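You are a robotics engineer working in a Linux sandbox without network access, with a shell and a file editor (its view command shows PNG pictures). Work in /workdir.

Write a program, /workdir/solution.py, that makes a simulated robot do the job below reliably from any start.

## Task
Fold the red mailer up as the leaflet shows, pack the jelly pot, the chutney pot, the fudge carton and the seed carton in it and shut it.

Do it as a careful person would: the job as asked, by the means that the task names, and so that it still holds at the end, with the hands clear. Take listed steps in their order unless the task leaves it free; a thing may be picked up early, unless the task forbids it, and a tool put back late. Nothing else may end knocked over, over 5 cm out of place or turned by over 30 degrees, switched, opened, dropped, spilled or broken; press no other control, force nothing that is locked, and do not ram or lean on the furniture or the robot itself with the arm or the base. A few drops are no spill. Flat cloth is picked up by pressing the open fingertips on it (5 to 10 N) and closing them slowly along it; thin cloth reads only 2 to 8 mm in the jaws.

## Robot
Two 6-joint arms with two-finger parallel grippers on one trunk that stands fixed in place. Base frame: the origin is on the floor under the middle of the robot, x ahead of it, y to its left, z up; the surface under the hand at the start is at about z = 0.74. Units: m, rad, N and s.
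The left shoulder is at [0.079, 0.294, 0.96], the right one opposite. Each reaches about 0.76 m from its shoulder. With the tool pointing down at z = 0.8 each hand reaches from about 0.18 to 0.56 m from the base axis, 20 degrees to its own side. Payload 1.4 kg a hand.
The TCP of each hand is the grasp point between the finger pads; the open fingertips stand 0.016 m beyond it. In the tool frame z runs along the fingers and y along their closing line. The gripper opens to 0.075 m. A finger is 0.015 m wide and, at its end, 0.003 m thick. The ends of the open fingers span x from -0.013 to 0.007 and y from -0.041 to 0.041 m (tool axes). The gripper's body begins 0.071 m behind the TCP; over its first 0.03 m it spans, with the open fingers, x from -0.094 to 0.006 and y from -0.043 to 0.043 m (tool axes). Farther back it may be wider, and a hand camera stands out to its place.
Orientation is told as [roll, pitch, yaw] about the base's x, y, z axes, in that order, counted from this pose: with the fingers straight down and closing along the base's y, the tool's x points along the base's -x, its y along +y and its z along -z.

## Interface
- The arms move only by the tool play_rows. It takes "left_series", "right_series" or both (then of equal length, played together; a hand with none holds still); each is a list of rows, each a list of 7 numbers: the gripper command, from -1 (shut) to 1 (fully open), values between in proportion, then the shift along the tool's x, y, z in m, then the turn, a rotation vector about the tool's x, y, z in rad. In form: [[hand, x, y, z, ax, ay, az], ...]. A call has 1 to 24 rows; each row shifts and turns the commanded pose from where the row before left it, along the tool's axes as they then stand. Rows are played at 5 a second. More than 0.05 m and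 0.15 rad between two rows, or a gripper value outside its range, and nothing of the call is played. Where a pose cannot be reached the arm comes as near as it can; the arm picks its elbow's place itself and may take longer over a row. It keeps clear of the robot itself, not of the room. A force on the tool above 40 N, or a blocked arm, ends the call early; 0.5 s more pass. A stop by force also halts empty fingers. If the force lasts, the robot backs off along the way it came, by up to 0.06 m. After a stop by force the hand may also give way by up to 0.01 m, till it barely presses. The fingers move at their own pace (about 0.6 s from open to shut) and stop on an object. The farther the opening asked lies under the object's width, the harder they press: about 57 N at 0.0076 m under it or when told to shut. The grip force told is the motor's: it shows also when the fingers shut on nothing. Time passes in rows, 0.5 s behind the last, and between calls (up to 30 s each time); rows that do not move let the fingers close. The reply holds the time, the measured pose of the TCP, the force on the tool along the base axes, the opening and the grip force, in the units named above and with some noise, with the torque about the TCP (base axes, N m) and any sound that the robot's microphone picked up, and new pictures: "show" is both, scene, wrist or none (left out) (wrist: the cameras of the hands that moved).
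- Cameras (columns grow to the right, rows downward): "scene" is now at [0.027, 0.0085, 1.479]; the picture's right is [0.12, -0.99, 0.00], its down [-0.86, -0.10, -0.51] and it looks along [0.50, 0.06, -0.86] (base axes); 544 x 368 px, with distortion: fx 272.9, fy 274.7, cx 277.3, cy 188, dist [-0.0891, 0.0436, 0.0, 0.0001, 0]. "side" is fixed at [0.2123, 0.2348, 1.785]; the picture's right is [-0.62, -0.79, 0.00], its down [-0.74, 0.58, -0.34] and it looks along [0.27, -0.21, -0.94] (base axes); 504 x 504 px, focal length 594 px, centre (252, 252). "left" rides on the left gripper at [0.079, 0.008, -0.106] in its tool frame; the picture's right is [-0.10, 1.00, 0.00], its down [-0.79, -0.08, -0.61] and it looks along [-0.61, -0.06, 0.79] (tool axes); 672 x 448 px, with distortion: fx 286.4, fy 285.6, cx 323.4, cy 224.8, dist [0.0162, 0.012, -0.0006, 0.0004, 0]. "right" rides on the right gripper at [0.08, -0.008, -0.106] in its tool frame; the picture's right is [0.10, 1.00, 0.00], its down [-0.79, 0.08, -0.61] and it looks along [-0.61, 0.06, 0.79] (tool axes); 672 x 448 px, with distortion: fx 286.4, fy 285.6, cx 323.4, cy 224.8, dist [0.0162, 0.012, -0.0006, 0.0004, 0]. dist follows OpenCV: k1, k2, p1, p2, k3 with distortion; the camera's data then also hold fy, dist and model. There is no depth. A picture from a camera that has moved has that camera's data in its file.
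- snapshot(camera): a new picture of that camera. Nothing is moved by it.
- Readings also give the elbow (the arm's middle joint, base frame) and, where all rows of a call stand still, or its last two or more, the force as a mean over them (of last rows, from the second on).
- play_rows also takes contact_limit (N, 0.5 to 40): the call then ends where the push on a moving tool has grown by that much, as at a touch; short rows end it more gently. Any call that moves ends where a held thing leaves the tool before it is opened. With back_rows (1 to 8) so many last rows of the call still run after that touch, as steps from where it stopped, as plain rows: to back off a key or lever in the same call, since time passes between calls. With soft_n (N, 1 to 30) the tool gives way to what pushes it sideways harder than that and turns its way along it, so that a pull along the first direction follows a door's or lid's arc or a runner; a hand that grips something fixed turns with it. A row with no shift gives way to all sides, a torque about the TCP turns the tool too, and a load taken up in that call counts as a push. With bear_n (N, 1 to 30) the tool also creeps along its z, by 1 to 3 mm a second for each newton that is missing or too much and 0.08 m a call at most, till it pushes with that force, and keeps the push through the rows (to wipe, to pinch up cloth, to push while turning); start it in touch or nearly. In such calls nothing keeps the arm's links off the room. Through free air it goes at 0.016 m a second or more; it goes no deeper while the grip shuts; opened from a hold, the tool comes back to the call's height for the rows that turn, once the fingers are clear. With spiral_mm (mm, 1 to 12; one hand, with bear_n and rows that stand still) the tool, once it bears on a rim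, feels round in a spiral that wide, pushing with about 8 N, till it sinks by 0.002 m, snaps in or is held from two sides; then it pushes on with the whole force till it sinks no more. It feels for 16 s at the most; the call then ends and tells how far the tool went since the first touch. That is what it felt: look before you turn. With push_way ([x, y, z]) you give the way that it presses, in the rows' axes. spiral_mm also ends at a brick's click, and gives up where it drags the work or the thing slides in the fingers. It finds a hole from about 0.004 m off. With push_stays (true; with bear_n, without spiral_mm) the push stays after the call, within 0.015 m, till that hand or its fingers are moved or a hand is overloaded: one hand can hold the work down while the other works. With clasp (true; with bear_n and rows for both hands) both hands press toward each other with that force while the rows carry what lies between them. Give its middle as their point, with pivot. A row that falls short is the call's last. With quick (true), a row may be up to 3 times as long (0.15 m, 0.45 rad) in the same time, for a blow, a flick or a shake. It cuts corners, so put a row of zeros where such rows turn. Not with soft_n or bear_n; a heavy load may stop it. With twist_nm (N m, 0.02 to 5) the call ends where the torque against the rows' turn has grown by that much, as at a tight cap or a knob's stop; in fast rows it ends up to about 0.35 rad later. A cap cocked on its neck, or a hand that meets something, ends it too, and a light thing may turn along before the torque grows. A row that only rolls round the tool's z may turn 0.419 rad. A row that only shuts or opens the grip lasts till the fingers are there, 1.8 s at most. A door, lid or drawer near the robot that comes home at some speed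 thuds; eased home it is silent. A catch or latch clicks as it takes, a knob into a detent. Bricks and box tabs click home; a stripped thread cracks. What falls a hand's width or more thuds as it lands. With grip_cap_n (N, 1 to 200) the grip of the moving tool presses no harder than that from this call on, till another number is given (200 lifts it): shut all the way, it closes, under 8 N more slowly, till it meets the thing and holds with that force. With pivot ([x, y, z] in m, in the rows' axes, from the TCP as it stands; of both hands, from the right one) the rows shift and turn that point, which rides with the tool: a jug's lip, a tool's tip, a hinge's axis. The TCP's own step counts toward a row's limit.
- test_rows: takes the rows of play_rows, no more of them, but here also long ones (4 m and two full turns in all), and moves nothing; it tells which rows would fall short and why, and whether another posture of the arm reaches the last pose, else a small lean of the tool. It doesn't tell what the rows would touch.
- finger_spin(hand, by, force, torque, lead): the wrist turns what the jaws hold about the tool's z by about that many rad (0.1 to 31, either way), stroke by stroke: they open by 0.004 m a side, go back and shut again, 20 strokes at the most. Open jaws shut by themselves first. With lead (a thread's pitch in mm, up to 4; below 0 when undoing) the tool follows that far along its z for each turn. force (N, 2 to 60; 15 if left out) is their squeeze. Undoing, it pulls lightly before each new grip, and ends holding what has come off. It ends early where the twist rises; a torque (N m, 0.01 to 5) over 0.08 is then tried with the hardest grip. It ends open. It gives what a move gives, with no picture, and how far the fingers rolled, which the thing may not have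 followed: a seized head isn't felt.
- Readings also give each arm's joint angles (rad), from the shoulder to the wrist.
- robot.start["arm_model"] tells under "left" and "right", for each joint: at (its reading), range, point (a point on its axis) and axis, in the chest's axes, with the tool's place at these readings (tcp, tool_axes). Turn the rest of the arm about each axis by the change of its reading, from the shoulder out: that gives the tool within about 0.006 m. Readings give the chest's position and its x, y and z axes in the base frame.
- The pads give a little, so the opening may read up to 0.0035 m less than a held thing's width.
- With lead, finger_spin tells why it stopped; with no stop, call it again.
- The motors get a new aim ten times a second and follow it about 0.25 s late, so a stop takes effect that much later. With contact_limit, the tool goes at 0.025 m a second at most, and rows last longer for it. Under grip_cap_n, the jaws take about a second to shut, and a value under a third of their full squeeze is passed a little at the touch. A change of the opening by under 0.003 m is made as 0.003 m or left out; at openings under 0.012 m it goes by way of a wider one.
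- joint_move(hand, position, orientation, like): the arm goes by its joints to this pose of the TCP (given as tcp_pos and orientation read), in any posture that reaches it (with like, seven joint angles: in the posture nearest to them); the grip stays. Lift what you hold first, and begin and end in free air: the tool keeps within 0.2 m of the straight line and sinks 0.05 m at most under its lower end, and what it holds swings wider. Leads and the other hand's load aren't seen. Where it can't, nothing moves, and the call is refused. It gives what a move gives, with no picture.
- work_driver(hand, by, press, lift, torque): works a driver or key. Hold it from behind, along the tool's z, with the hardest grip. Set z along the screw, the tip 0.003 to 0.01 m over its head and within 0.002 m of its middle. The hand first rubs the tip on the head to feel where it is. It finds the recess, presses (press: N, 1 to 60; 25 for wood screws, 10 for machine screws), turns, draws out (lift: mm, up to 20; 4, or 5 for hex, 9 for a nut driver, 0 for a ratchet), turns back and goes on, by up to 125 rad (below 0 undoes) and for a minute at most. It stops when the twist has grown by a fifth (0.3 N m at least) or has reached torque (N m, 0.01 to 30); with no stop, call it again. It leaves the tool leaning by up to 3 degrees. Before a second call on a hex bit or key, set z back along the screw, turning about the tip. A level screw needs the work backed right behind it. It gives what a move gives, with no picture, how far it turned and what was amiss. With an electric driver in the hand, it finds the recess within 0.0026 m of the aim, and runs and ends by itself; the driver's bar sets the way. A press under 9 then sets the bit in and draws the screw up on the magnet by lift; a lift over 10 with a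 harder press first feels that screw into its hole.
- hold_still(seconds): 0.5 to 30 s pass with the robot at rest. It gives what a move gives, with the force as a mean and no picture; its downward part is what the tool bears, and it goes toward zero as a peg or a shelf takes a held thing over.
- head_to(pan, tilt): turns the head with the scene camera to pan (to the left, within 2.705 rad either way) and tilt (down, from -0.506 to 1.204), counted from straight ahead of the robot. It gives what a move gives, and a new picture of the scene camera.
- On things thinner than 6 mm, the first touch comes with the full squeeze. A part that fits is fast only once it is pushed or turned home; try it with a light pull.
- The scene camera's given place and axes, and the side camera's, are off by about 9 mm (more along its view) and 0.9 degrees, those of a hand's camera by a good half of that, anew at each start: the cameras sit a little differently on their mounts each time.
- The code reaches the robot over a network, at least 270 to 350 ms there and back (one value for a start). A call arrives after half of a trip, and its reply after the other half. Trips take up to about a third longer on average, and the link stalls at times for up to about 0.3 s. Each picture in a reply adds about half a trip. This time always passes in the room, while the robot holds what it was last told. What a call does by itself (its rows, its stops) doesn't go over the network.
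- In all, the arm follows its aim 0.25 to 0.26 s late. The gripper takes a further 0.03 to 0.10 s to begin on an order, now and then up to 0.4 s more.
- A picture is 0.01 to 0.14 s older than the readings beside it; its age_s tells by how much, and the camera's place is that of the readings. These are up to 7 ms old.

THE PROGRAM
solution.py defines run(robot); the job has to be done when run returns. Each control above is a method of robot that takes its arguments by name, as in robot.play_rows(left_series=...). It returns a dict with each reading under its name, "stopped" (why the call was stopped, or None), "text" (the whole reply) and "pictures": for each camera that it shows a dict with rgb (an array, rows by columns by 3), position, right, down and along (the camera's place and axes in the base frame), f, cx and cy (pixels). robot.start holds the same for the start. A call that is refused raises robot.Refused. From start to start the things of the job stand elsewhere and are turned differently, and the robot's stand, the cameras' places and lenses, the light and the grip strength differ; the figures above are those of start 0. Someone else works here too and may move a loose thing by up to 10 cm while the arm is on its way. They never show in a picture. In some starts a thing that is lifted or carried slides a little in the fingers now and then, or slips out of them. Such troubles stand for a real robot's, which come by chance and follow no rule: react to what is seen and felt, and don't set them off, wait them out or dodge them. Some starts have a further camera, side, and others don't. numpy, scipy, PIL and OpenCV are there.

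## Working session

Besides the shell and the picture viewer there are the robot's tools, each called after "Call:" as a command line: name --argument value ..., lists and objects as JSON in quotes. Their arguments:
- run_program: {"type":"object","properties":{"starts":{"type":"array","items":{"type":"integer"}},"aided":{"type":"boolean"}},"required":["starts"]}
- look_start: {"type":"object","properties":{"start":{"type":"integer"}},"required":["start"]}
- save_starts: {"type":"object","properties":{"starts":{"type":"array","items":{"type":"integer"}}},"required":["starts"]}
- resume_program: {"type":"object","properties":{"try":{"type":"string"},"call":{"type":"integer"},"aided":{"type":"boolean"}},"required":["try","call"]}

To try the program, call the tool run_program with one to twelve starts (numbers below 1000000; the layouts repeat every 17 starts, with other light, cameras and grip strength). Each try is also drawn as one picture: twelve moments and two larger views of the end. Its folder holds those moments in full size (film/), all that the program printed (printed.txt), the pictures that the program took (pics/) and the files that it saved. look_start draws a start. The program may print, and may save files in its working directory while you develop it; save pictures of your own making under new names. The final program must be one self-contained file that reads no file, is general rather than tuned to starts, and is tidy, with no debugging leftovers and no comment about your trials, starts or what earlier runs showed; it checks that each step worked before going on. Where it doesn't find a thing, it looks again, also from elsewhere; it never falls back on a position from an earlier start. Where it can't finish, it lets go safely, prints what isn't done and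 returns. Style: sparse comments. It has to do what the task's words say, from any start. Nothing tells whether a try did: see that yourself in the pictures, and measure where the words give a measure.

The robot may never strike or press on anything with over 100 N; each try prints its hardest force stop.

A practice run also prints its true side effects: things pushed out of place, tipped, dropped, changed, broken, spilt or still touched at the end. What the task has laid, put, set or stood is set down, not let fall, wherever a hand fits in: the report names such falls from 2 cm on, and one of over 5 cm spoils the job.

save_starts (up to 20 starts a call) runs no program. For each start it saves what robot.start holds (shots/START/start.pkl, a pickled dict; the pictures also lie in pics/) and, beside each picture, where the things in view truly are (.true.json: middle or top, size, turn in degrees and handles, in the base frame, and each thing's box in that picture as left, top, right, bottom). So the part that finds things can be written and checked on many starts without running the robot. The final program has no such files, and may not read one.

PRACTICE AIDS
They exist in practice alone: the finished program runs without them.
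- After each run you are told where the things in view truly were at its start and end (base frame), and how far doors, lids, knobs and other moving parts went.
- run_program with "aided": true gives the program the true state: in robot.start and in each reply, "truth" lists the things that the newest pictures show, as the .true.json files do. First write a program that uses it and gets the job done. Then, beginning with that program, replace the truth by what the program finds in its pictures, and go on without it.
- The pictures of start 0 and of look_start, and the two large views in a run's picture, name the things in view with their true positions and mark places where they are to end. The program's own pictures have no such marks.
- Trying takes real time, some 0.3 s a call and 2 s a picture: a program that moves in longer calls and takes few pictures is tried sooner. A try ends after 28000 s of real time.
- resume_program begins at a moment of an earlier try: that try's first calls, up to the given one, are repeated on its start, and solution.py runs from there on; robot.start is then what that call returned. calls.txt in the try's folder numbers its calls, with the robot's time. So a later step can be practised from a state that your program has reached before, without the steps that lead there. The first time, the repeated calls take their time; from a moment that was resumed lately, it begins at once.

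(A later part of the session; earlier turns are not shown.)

View /workdir/runs/069_start202/film.png

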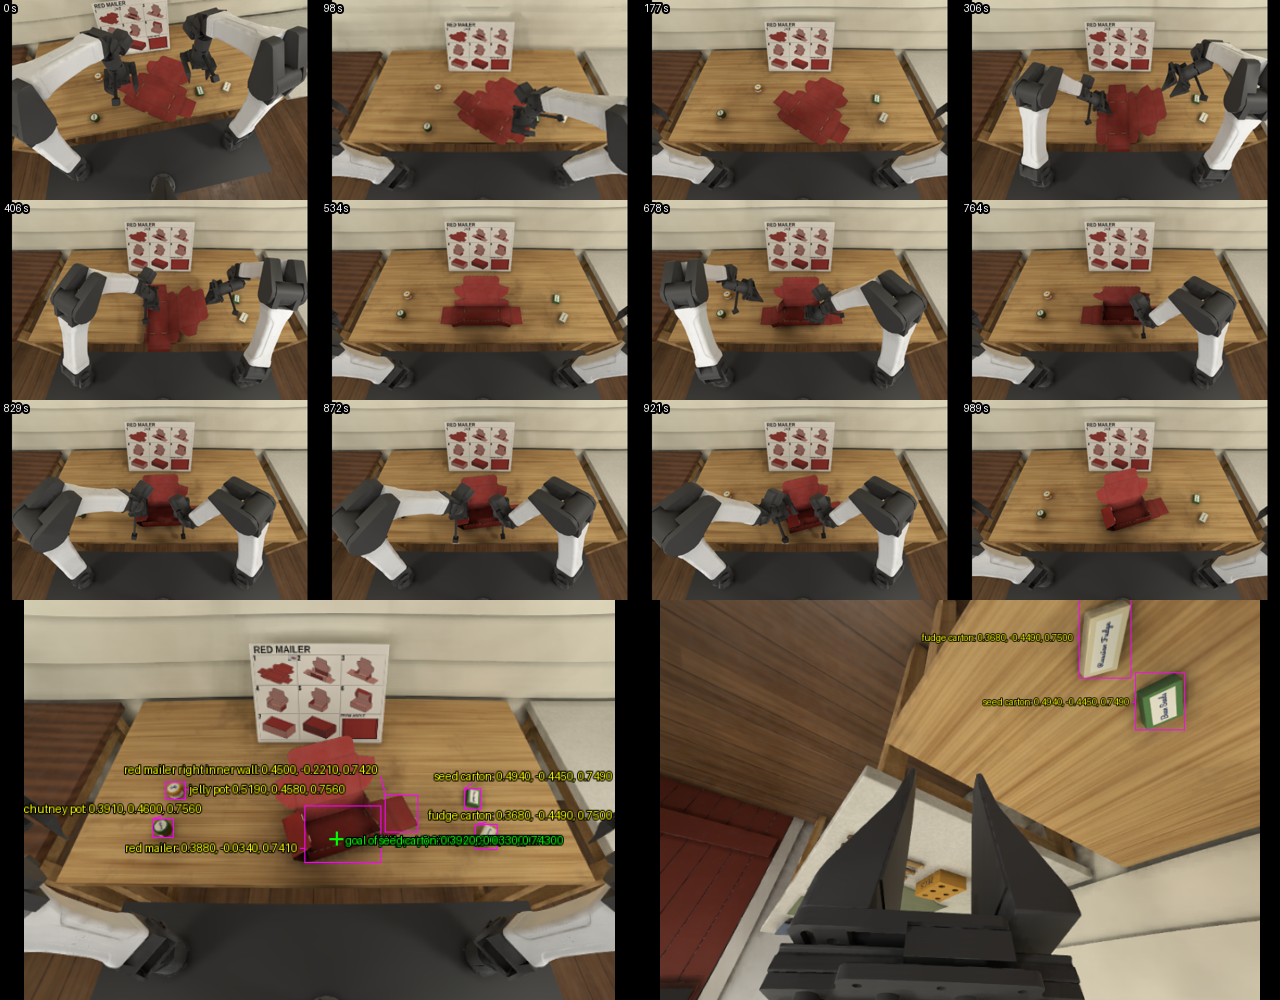

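```bash
cd /workdir; ls runs/069_start202; sed -n 425,530p runs/069_start202/calls.txt | awk '{printf "%s:%s:%s ", $1,$2,substr($4,1,4)}'; echo; ls runs/069_start202/pics | grep png | tail -60 | tr '\n' ' '; cat exp/y4.py mk2.sh; cat src/debug.py
```

```text
calls.txt
film
film.png
pics
printed.txt
solution.py
425:803.2:play 426:803.5:snap 427:804.1:snap 428:804.7:snap 429:808.9:play 430:810.8:play 431:812.1:play 432:813.9:play 433:815.2:play 434:816.6:play 435:818.4:play 436:819.7:play 437:822.4:play 438:825.2:hold 439:827.3:play 440:829.0:play 441:829.4:snap 442:830.0:snap 443:830.6:snap 444:831.8:snap 445:832.3:snap 446:832.9:snap 447:837.9:play 448:841.6:play 449:842.0:snap 450:842.6:snap 451:843.2:snap 452:846.9:play 453:848.0:play 454:850.3:play 455:851.6:play 456:853.6:play 457:855.4:play 458:857.3:play 459:859.1:play 460:860.4:play 461:862.9:play 462:865.7:hold 463:867.9:play 464:869.6:play 465:870.0:snap 466:870.5:snap 467:871.0:snap 468:872.1:snap 469:872.7:snap 470:873.3:snap 471:878.1:play 472:881.8:play 473:882.2:snap 474:882.8:snap 475:883.3:snap 476:888.4:play 477:890.6:play 478:892.0:play 479:893.2:play 480:894.5:play 481:895.9:play 482:897.1:play 483:898.5:play 484:901.2:play 485:904.0:hold 486:906.1:play 487:907.9:play 488:908.3:snap 489:908.9:snap 490:909.4:snap 491:910.5:snap 492:911.0:snap 493:911.6:snap 494:916.8:play 495:920.5:play 496:921.0:snap 497:921.6:snap 498:922.1:snap 499:927.1:play 500:929.5:play 501:930.8:play 502:932.1:play 503:933.4:play 504:934.8:play 505:936.1:play 506:937.4:play 507:940.1:play 508:943.0:hold 509:945.1:play 510:946.8:play 511:947.2:snap 512:947.8:snap 513:948.3:snap 514:949.4:snap 515:949.9:snap 516:950.5:snap 517:957.9:play 518:960.2:play 519:961.9:play 520:963.6:play 521:973.1:play 522:974.2:play 523:979.8:play 524:980.1:snap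 525:982.0:play 526:983.2:play 527:984.5:play 528:985.8:play 529:987.5:play 530:989.0:play 
370_scene.png 371_right.png 377_scene.png 378_right.png 390_scene.png 391_left.png 392_right.png 405_scene.png 406_left.png 407_right.png 423_scene.png 424_left.png 425_right.png 431_scene.png 432_right.png 439_scene.png 440_right.png 446_scene.png 447_left.png 448_right.png 454_scene.png 455_left.png 456_right.png 458_scene.png 459_left.png 460_right.png 473_scene.png 474_left.png 475_right.png 476_scene.png 477_left.png 478_right.png 481_scene.png 482_left.png 483_right.png 497_scene.png 498_left.png 499_right.png 500_scene.png 501_left.png 502_right.png 505_scene.png 506_left.png 507_right.png 520_scene.png 521_left.png 522_right.png 523_scene.png 524_left.png 525_right.png 528_scene.png 529_left.png 530_right.png 543_scene.png 544_left.png 545_right.png 546_scene.png 547_left.png 548_right.png 556_scene.png 

class T(Truthful, Closing): pass
UPTO = None
FALLBACK = False
def run(robot):
    j = begin(T, robot); L, R = 'left', 'right'
    def cal(): j.calibrate(); j.robot.set_gauge(j.box)
    stages(j, [('cal', cal), ('room', j.make_room), ('drag', j.drag), ('ends', j.end_walls), ('ears', j.ears),
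               ('sideL', lambda: j.side_wall(L, j.hold_ear)), ('sideR', lambda: j.side_wall(R, j.hold_side)),
               ('pack', j.pack_all), ('flaps', j.fold_lid_flaps), ('shut', j.shut_lid), ('end', lambda: 0)], UPTO)
#!/bin/bash
cd /workdir/src; cat kin.py model.py track.py scene.py motion.py plan.py job.py goods.py drag.py fold.py walls.py pack.py lid.py debug.py ../"$1" > ../solution.py; cd ..; python3 -m py_compile solution.py


import time, pickle, os, traceback, glob
np.set_printoptions(precision=3, suppress=True, linewidth=200)
STD = ('t:', 'left_', 'right_', 'chest', 'head', 'left joints', 'right joints', 'stops so far')
TRUE_NAME = {'front': 'front wall', 'back': 'back wall', 'lid': 'lid', 'tuck': 'tuck flap'}
for _n, _s in (('R', 'right'), ('L', 'left')):
    for _a, _b in (('fear', 'front ear'), ('bear', 'back ear'), ('outer', 'outer wall'), ('top', 'wall top'), ('inner', 'inner wall'), ('wing', 'lid wing')):
        TRUE_NAME[_a + _n] = _s + ' ' + _b
_print, AGAIN, SPY = print, [], []


def print(*a, show=False):
    """Details go to log.txt; only headlines to the reply."""
    with open('log.txt', 'a') as f: _print(*a, file=f)
    if show: _print(*a)
    if str(a[0]).startswith('Trying'): AGAIN.append(SPY[0].n)


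def _plain(v):
    if isinstance(v, (Mailer, Table)): return (type(v).__name__, v.__dict__)
    return v


class Spy:
    """Wraps the robot: logs replies and keeps the truth."""
    def __init__(s, robot):
        s._r = robot; s.start = robot.start; s.Refused = robot.Refused; s.T = {}; s.n = 0; s.t = 0; s.job = None; s.told = {}; s.gauge = (np.eye(3), np.zeros(3), 0); s.fresh = set(); s.wrong = []
        s.note(robot.start, 'start'); SPY.append(s)
    def note(s, r, name):
        for t in r.get('truth') or []: s.T[t['name']] = t; s.fresh.add(t['name'])
        s.t = r.get('t', s.t)
        r = dict(r); r['text'] = r.get('text', '')[:400] if r.get('stopped') else ''; r.pop('arm_model', None)
        with open('log.pkl', 'ab') as f: pickle.dump(dict(n=s.n, call=name, r=r), f)
        if s.job: s.keep()
    def keep(s, **more):
        a = s.job.arms; keep = {k: _plain(v) for k, v in s.job.__dict__.items() if k not in ('robot', 'arms')}
        d = dict(t=s.t, n=s.n, arms=(a.aim, a.sent, a.lead, a.gap), trail=a.trail, clicks=a.clicks, T=s.T, job=keep, off=OFF, gauge=s.gauge, **more)
        with open('state.pkl', 'ab') as f: pickle.dump(d, f)
        if 'mark' in more:
            with open(f"mark_{s.t:.1f}.pkl", 'wb') as f: pickle.dump({**d, 'tcp': [a.now[h + '_tcp_pos'] for h in SIDE]}, f)
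    def __getattr__(s, name):
        f = getattr(s._r, name)
        def g(**kw):
            r = f(**kw); s.n += 1; s.note(r, name)
            if name in ('play_rows', 'hold_still'):
                extra = [l[:150] for l in r['text'].split('\n') if l and not l.startswith(STD)]
                if extra: print(f'  >>#{s.n}', extra)
            return r
        return g
    def ang(s):
        return {k: s.T['red mailer ' + v]['now'] for k, v in TRUE_NAME.items() if 'red mailer ' + v in s.T}
    def true(s, p): return s.gauge[0] @ np.asarray(p, float) + s.gauge[1]
    def mailer(s):
        t = s.T['red mailer']; yaw = t['yaw'] + s.gauge[2]; tilt = t['tilt'] if t['tilt'] > 6 else 0
        o = s.true(vec(*t['centre'][:2], TABLE)) - rz(yaw) @ V * .059 * (1 - cd(tilt))
        return Mailer(o, yaw, {**s.ang(), 'base': tilt})
    def set_gauge(s, m):
        if 'red mailer' in s.T:
            t = s.T['red mailer']; d = wrap(m.yaw - t['yaw'], 180); s.gauge = (rz(d), m.o - rz(d) @ vec(*t['centre'][:2], TABLE), d)
    def angles(s):
        new = {k: a for k, a in s.ang().items() if abs(a - s.told.get(k, 0)) > 1.4}; s.told.update(new)
        return ' '.join(f"{k}={a:.0f}" for k, a in new.items())


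def say(job, tag='', hands=SIDE, at=TIP, show=False):
    s, a, m = job.robot, job.arms, job.box
    o = f'#{s.n} {tag} '
    for h in hands:
        o += f"{h[0]}{np.round(m.local(a.point(h, at)) * 1e3).astype(int)} F{np.round(m.R.T @ a.push(h), 1)} g{a.opening(h) * 1e3:.0f} "
    if 'red mailer' in s.T:
        t = s.T['red mailer']
        o += f"| M{np.round(m.local(s.true(t['centre'])) * 1e3).astype(int)} y{wrap(t['yaw'] + s.gauge[2] - m.yaw, 180):.0f} t{t['tilt']} | {s.angles()}"
    print(o, show=show)


def begin(cls, robot):
    """When resumed: takes up the state that the earlier try had at that moment."""
    j = cls(Spy(robot)); j.robot.job = j; t = robot.start['t']
    if t > .3:
        names = [f for dt in (0, .1, -.1) for pat in ('marks/*', 'runs/*/mark') for f in sorted(glob.glob(f'/workdir/{pat}_{t + dt:.1f}.pkl'))[::-1]]
        ds = [pickle.load(open(f, 'rb')) for f in names]
        d = next(d for d in ds if np.abs(np.array(d['tcp']) - [robot.start[h + '_tcp_pos'] for h in SIDE]).max() < .002)
        j.arms.trail, j.arms.clicks = d['trail'], d['clicks']
        j.arms.aim, j.arms.sent, j.arms.lead, j.arms.gap = d['arms']; j.robot.T = {**d['T'], **j.robot.T}; j.robot.gauge = d['gauge']; j.robot.n = d['n']; j.resumed = d['mark']
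        for c in OFF: OFF[c][:] = d['off'][c]
        for k, v in d['job'].items():
            if isinstance(v, tuple) and v and isinstance(v[0], str) and v[0] in ('Mailer', 'Table'):
                o = object.__new__(globals()[v[0]]); o.__dict__.update(v[1]); v = o
            if k != 'resumed': setattr(j, k, v)
        if d.get('synthetic'):
            j.arms = Arms(j.robot); j.box = j.robot.mailer()
        j.robot.angles()
    return j


def stages(j, steps, upto=None):
    """Runs (name, function) steps, from the resumed one on; marks a moment to resume at before each."""
    names = [n for n, _ in steps]; t0 = time.time(); heads = []
    try:
        for name, f in steps[names.index(j.resumed) if getattr(j, 'resumed', None) else 0:]:
            j.wait(.5); j.robot.keep(mark=name); heads.append(f'{name}@{j.robot.n}'); print('==', heads[-1])
            f()
            if name == upto: break
    except Exception as e:
        print(traceback.format_exc()); heads.append(f'FAILED #{j.robot.n} {e!r}')
    print(' '.join(heads), f'| again {AGAIN} wrong {j.robot.wrong} t {j.robot.t:.0f} real {time.time() - t0:.0f}', ' '.join(f'{k}={a:.0f}' for k, a in j.robot.ang().items() if abs(a) > 2), show=True)


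class Truthful:
    """Runs the tracker, logs its errors and, with FALLBACK, replaces what is badly wrong by the truth."""
    def look(s, *guesses):
        prior = s.box; r = s.robot; r.fresh = set(); t0 = time.process_time()
        super().look(*guesses)
        free, *others = guesses or [{}]
        if 'red mailer' not in r.T:
            r.keep(look=free, others=others, truth=_plain(s.box), prior=_plain(prior), fresh=set())
            print(f"  look#{r.n} share {s.box.share:.2f}", s.box.o[:2], f'{s.box.yaw:.1f}', ' '.join(f'{k}={a:.0f}' for k, a in s.box.ang.items() if abs(a - prior.ang[k]) > 3)); return
        T, m = r.mailer(), s.box
        fresh = {k for k, v in TRUE_NAME.items() if 'red mailer ' + v in r.fresh} | {'base'}
        r.keep(look=free, others=others, truth=_plain(T), prior=_plain(prior), fresh=fresh)
        d, y = T.local(m.o) * 1e3, wrap(m.yaw - T.yaw, 180)
        bad = {k: m.ang[k] - T.ang[k] for k in fresh if abs(m.ang[k] - T.ang[k]) > 6}
        wrong = [k for k, e in bad.items() if abs(e) > 16 and k[:3] not in ('top', 'inn')]; lost = np.abs(d).max() > 7 or abs(y) > 4
        print(f"  look#{r.n} d[{d[0]:.0f} {d[1]:.0f}] y{y:.1f} sh{m.share:.2f} {time.process_time() - t0:.0f}s", ' '.join(f'{k}={T.ang[k]:.0f}{e:+.0f}' for k, e in bad.items()), 'WRONG' * bool(wrong or lost))
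        if wrong or lost:
            r.wrong.append(r.n)
            if FALLBACK: s.box = Mailer(*((T.o, T.yaw) if lost else (m.o, m.yaw)), {**m.ang, **{k: T.ang[k] for k in (fresh if lost else bad)}})
FALLBACK = True
```

```bash
cd /workdir && sed -n 385,424p runs/069_start202/calls.txt | awk '{printf "%s:%s:%s ", $1,$2,substr($4,1,4)}'; echo; cat > tmp/mont.py <<'E'
import sys
from PIL import Image, ImageDraw
run=sys.argv[1]; names=sys.argv[2:]
cols=3; w,h=560,373
W=Image.new('RGB',(cols*w,((len(names)+cols-1)//cols)*h))
for i,n in enumerate(names):
    im=Image.open(f'/workdir/runs/{run}/pics/{n}.png').convert('RGB')
    if 'scene' in n: im=im.crop((160,110,400,270))
    im=im.resize((w,h),Image.LANCZOS); ImageDraw.Draw(im).text((5,5),n,fill=(255,255,0))
    W.paste(im,((i%cols)*w,(i//cols)*h))
W.save('/workdir/tmp/a.png')
E
python3 tmp/mont.py 069_start202 446_scene 447_left 448_right 454_scene 455_left 456_right 458_scene 459_left 460_right 473_scene 474_left 475_right
```

```text
385:722.0:play 386:723.4:play 387:724.5:play 388:730.4:hold 389:732.4:play 390:734.5:play 391:734.9:snap 392:735.5:snap 393:736.1:snap 394:742.2:play 395:743.3:play 396:745.2:play 397:746.9:play 398:751.9:play 399:752.3:snap 400:752.8:snap 401:754.2:play 402:755.5:play 403:756.8:play 404:758.2:play 405:760.8:play 406:763.5:play 407:763.9:snap 408:764.5:snap 409:771.1:play 410:773.7:play 411:776.5:play 412:780.4:hold 413:782.7:play 414:783.1:snap 415:783.8:snap 416:784.3:snap 417:789.2:play 418:790.7:play 419:793.6:play 420:795.3:play 421:798.0:play 422:798.4:snap 423:798.9:snap 424:799.5:snap 
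```

View /workdir/tmp/a.png

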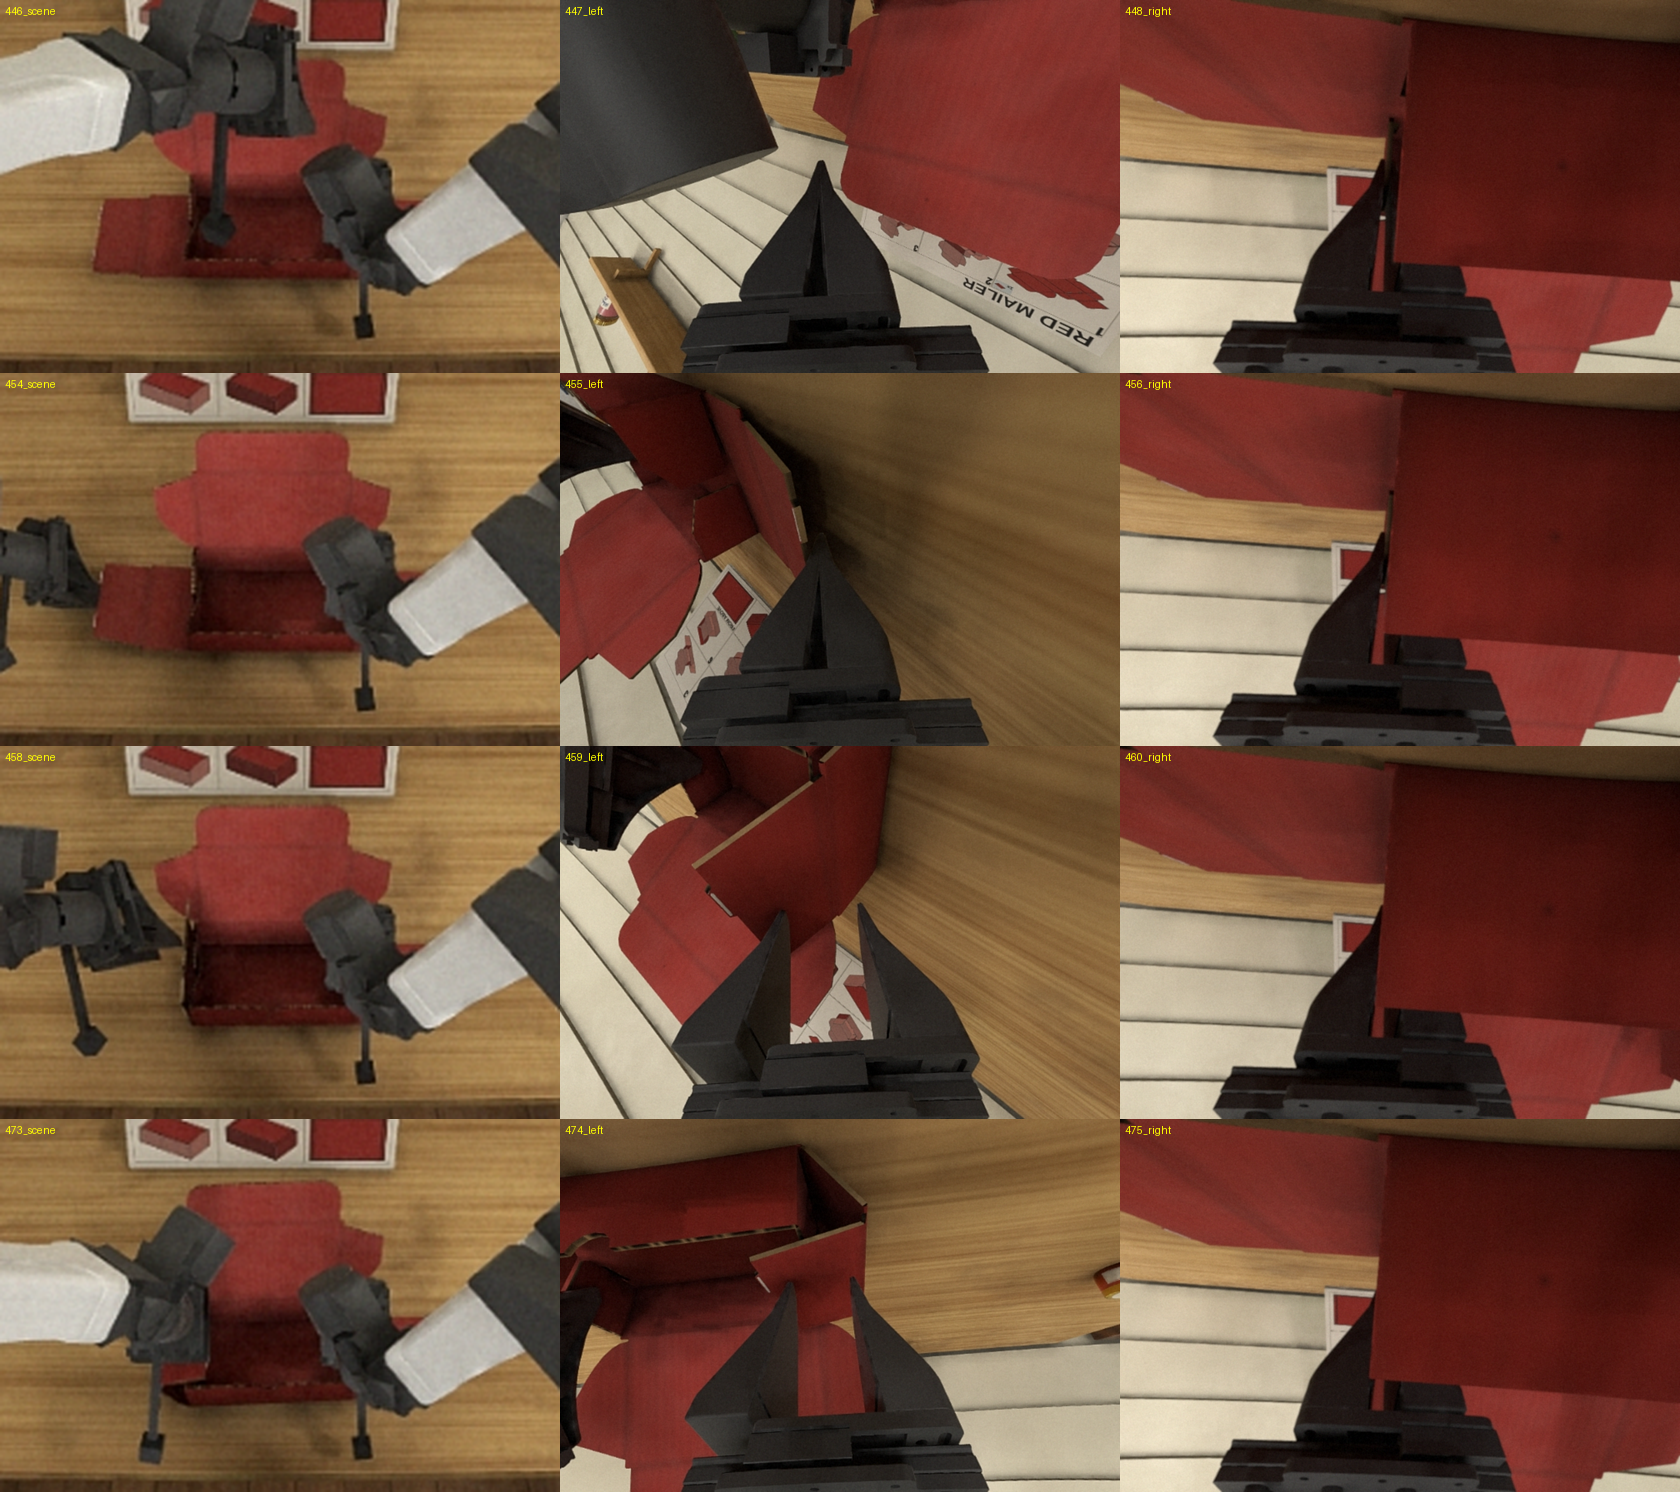

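```bash
cd /workdir && cp solution.py final_069.py && ./mk2.sh exp/y4.py
```

```text
(no output)
```

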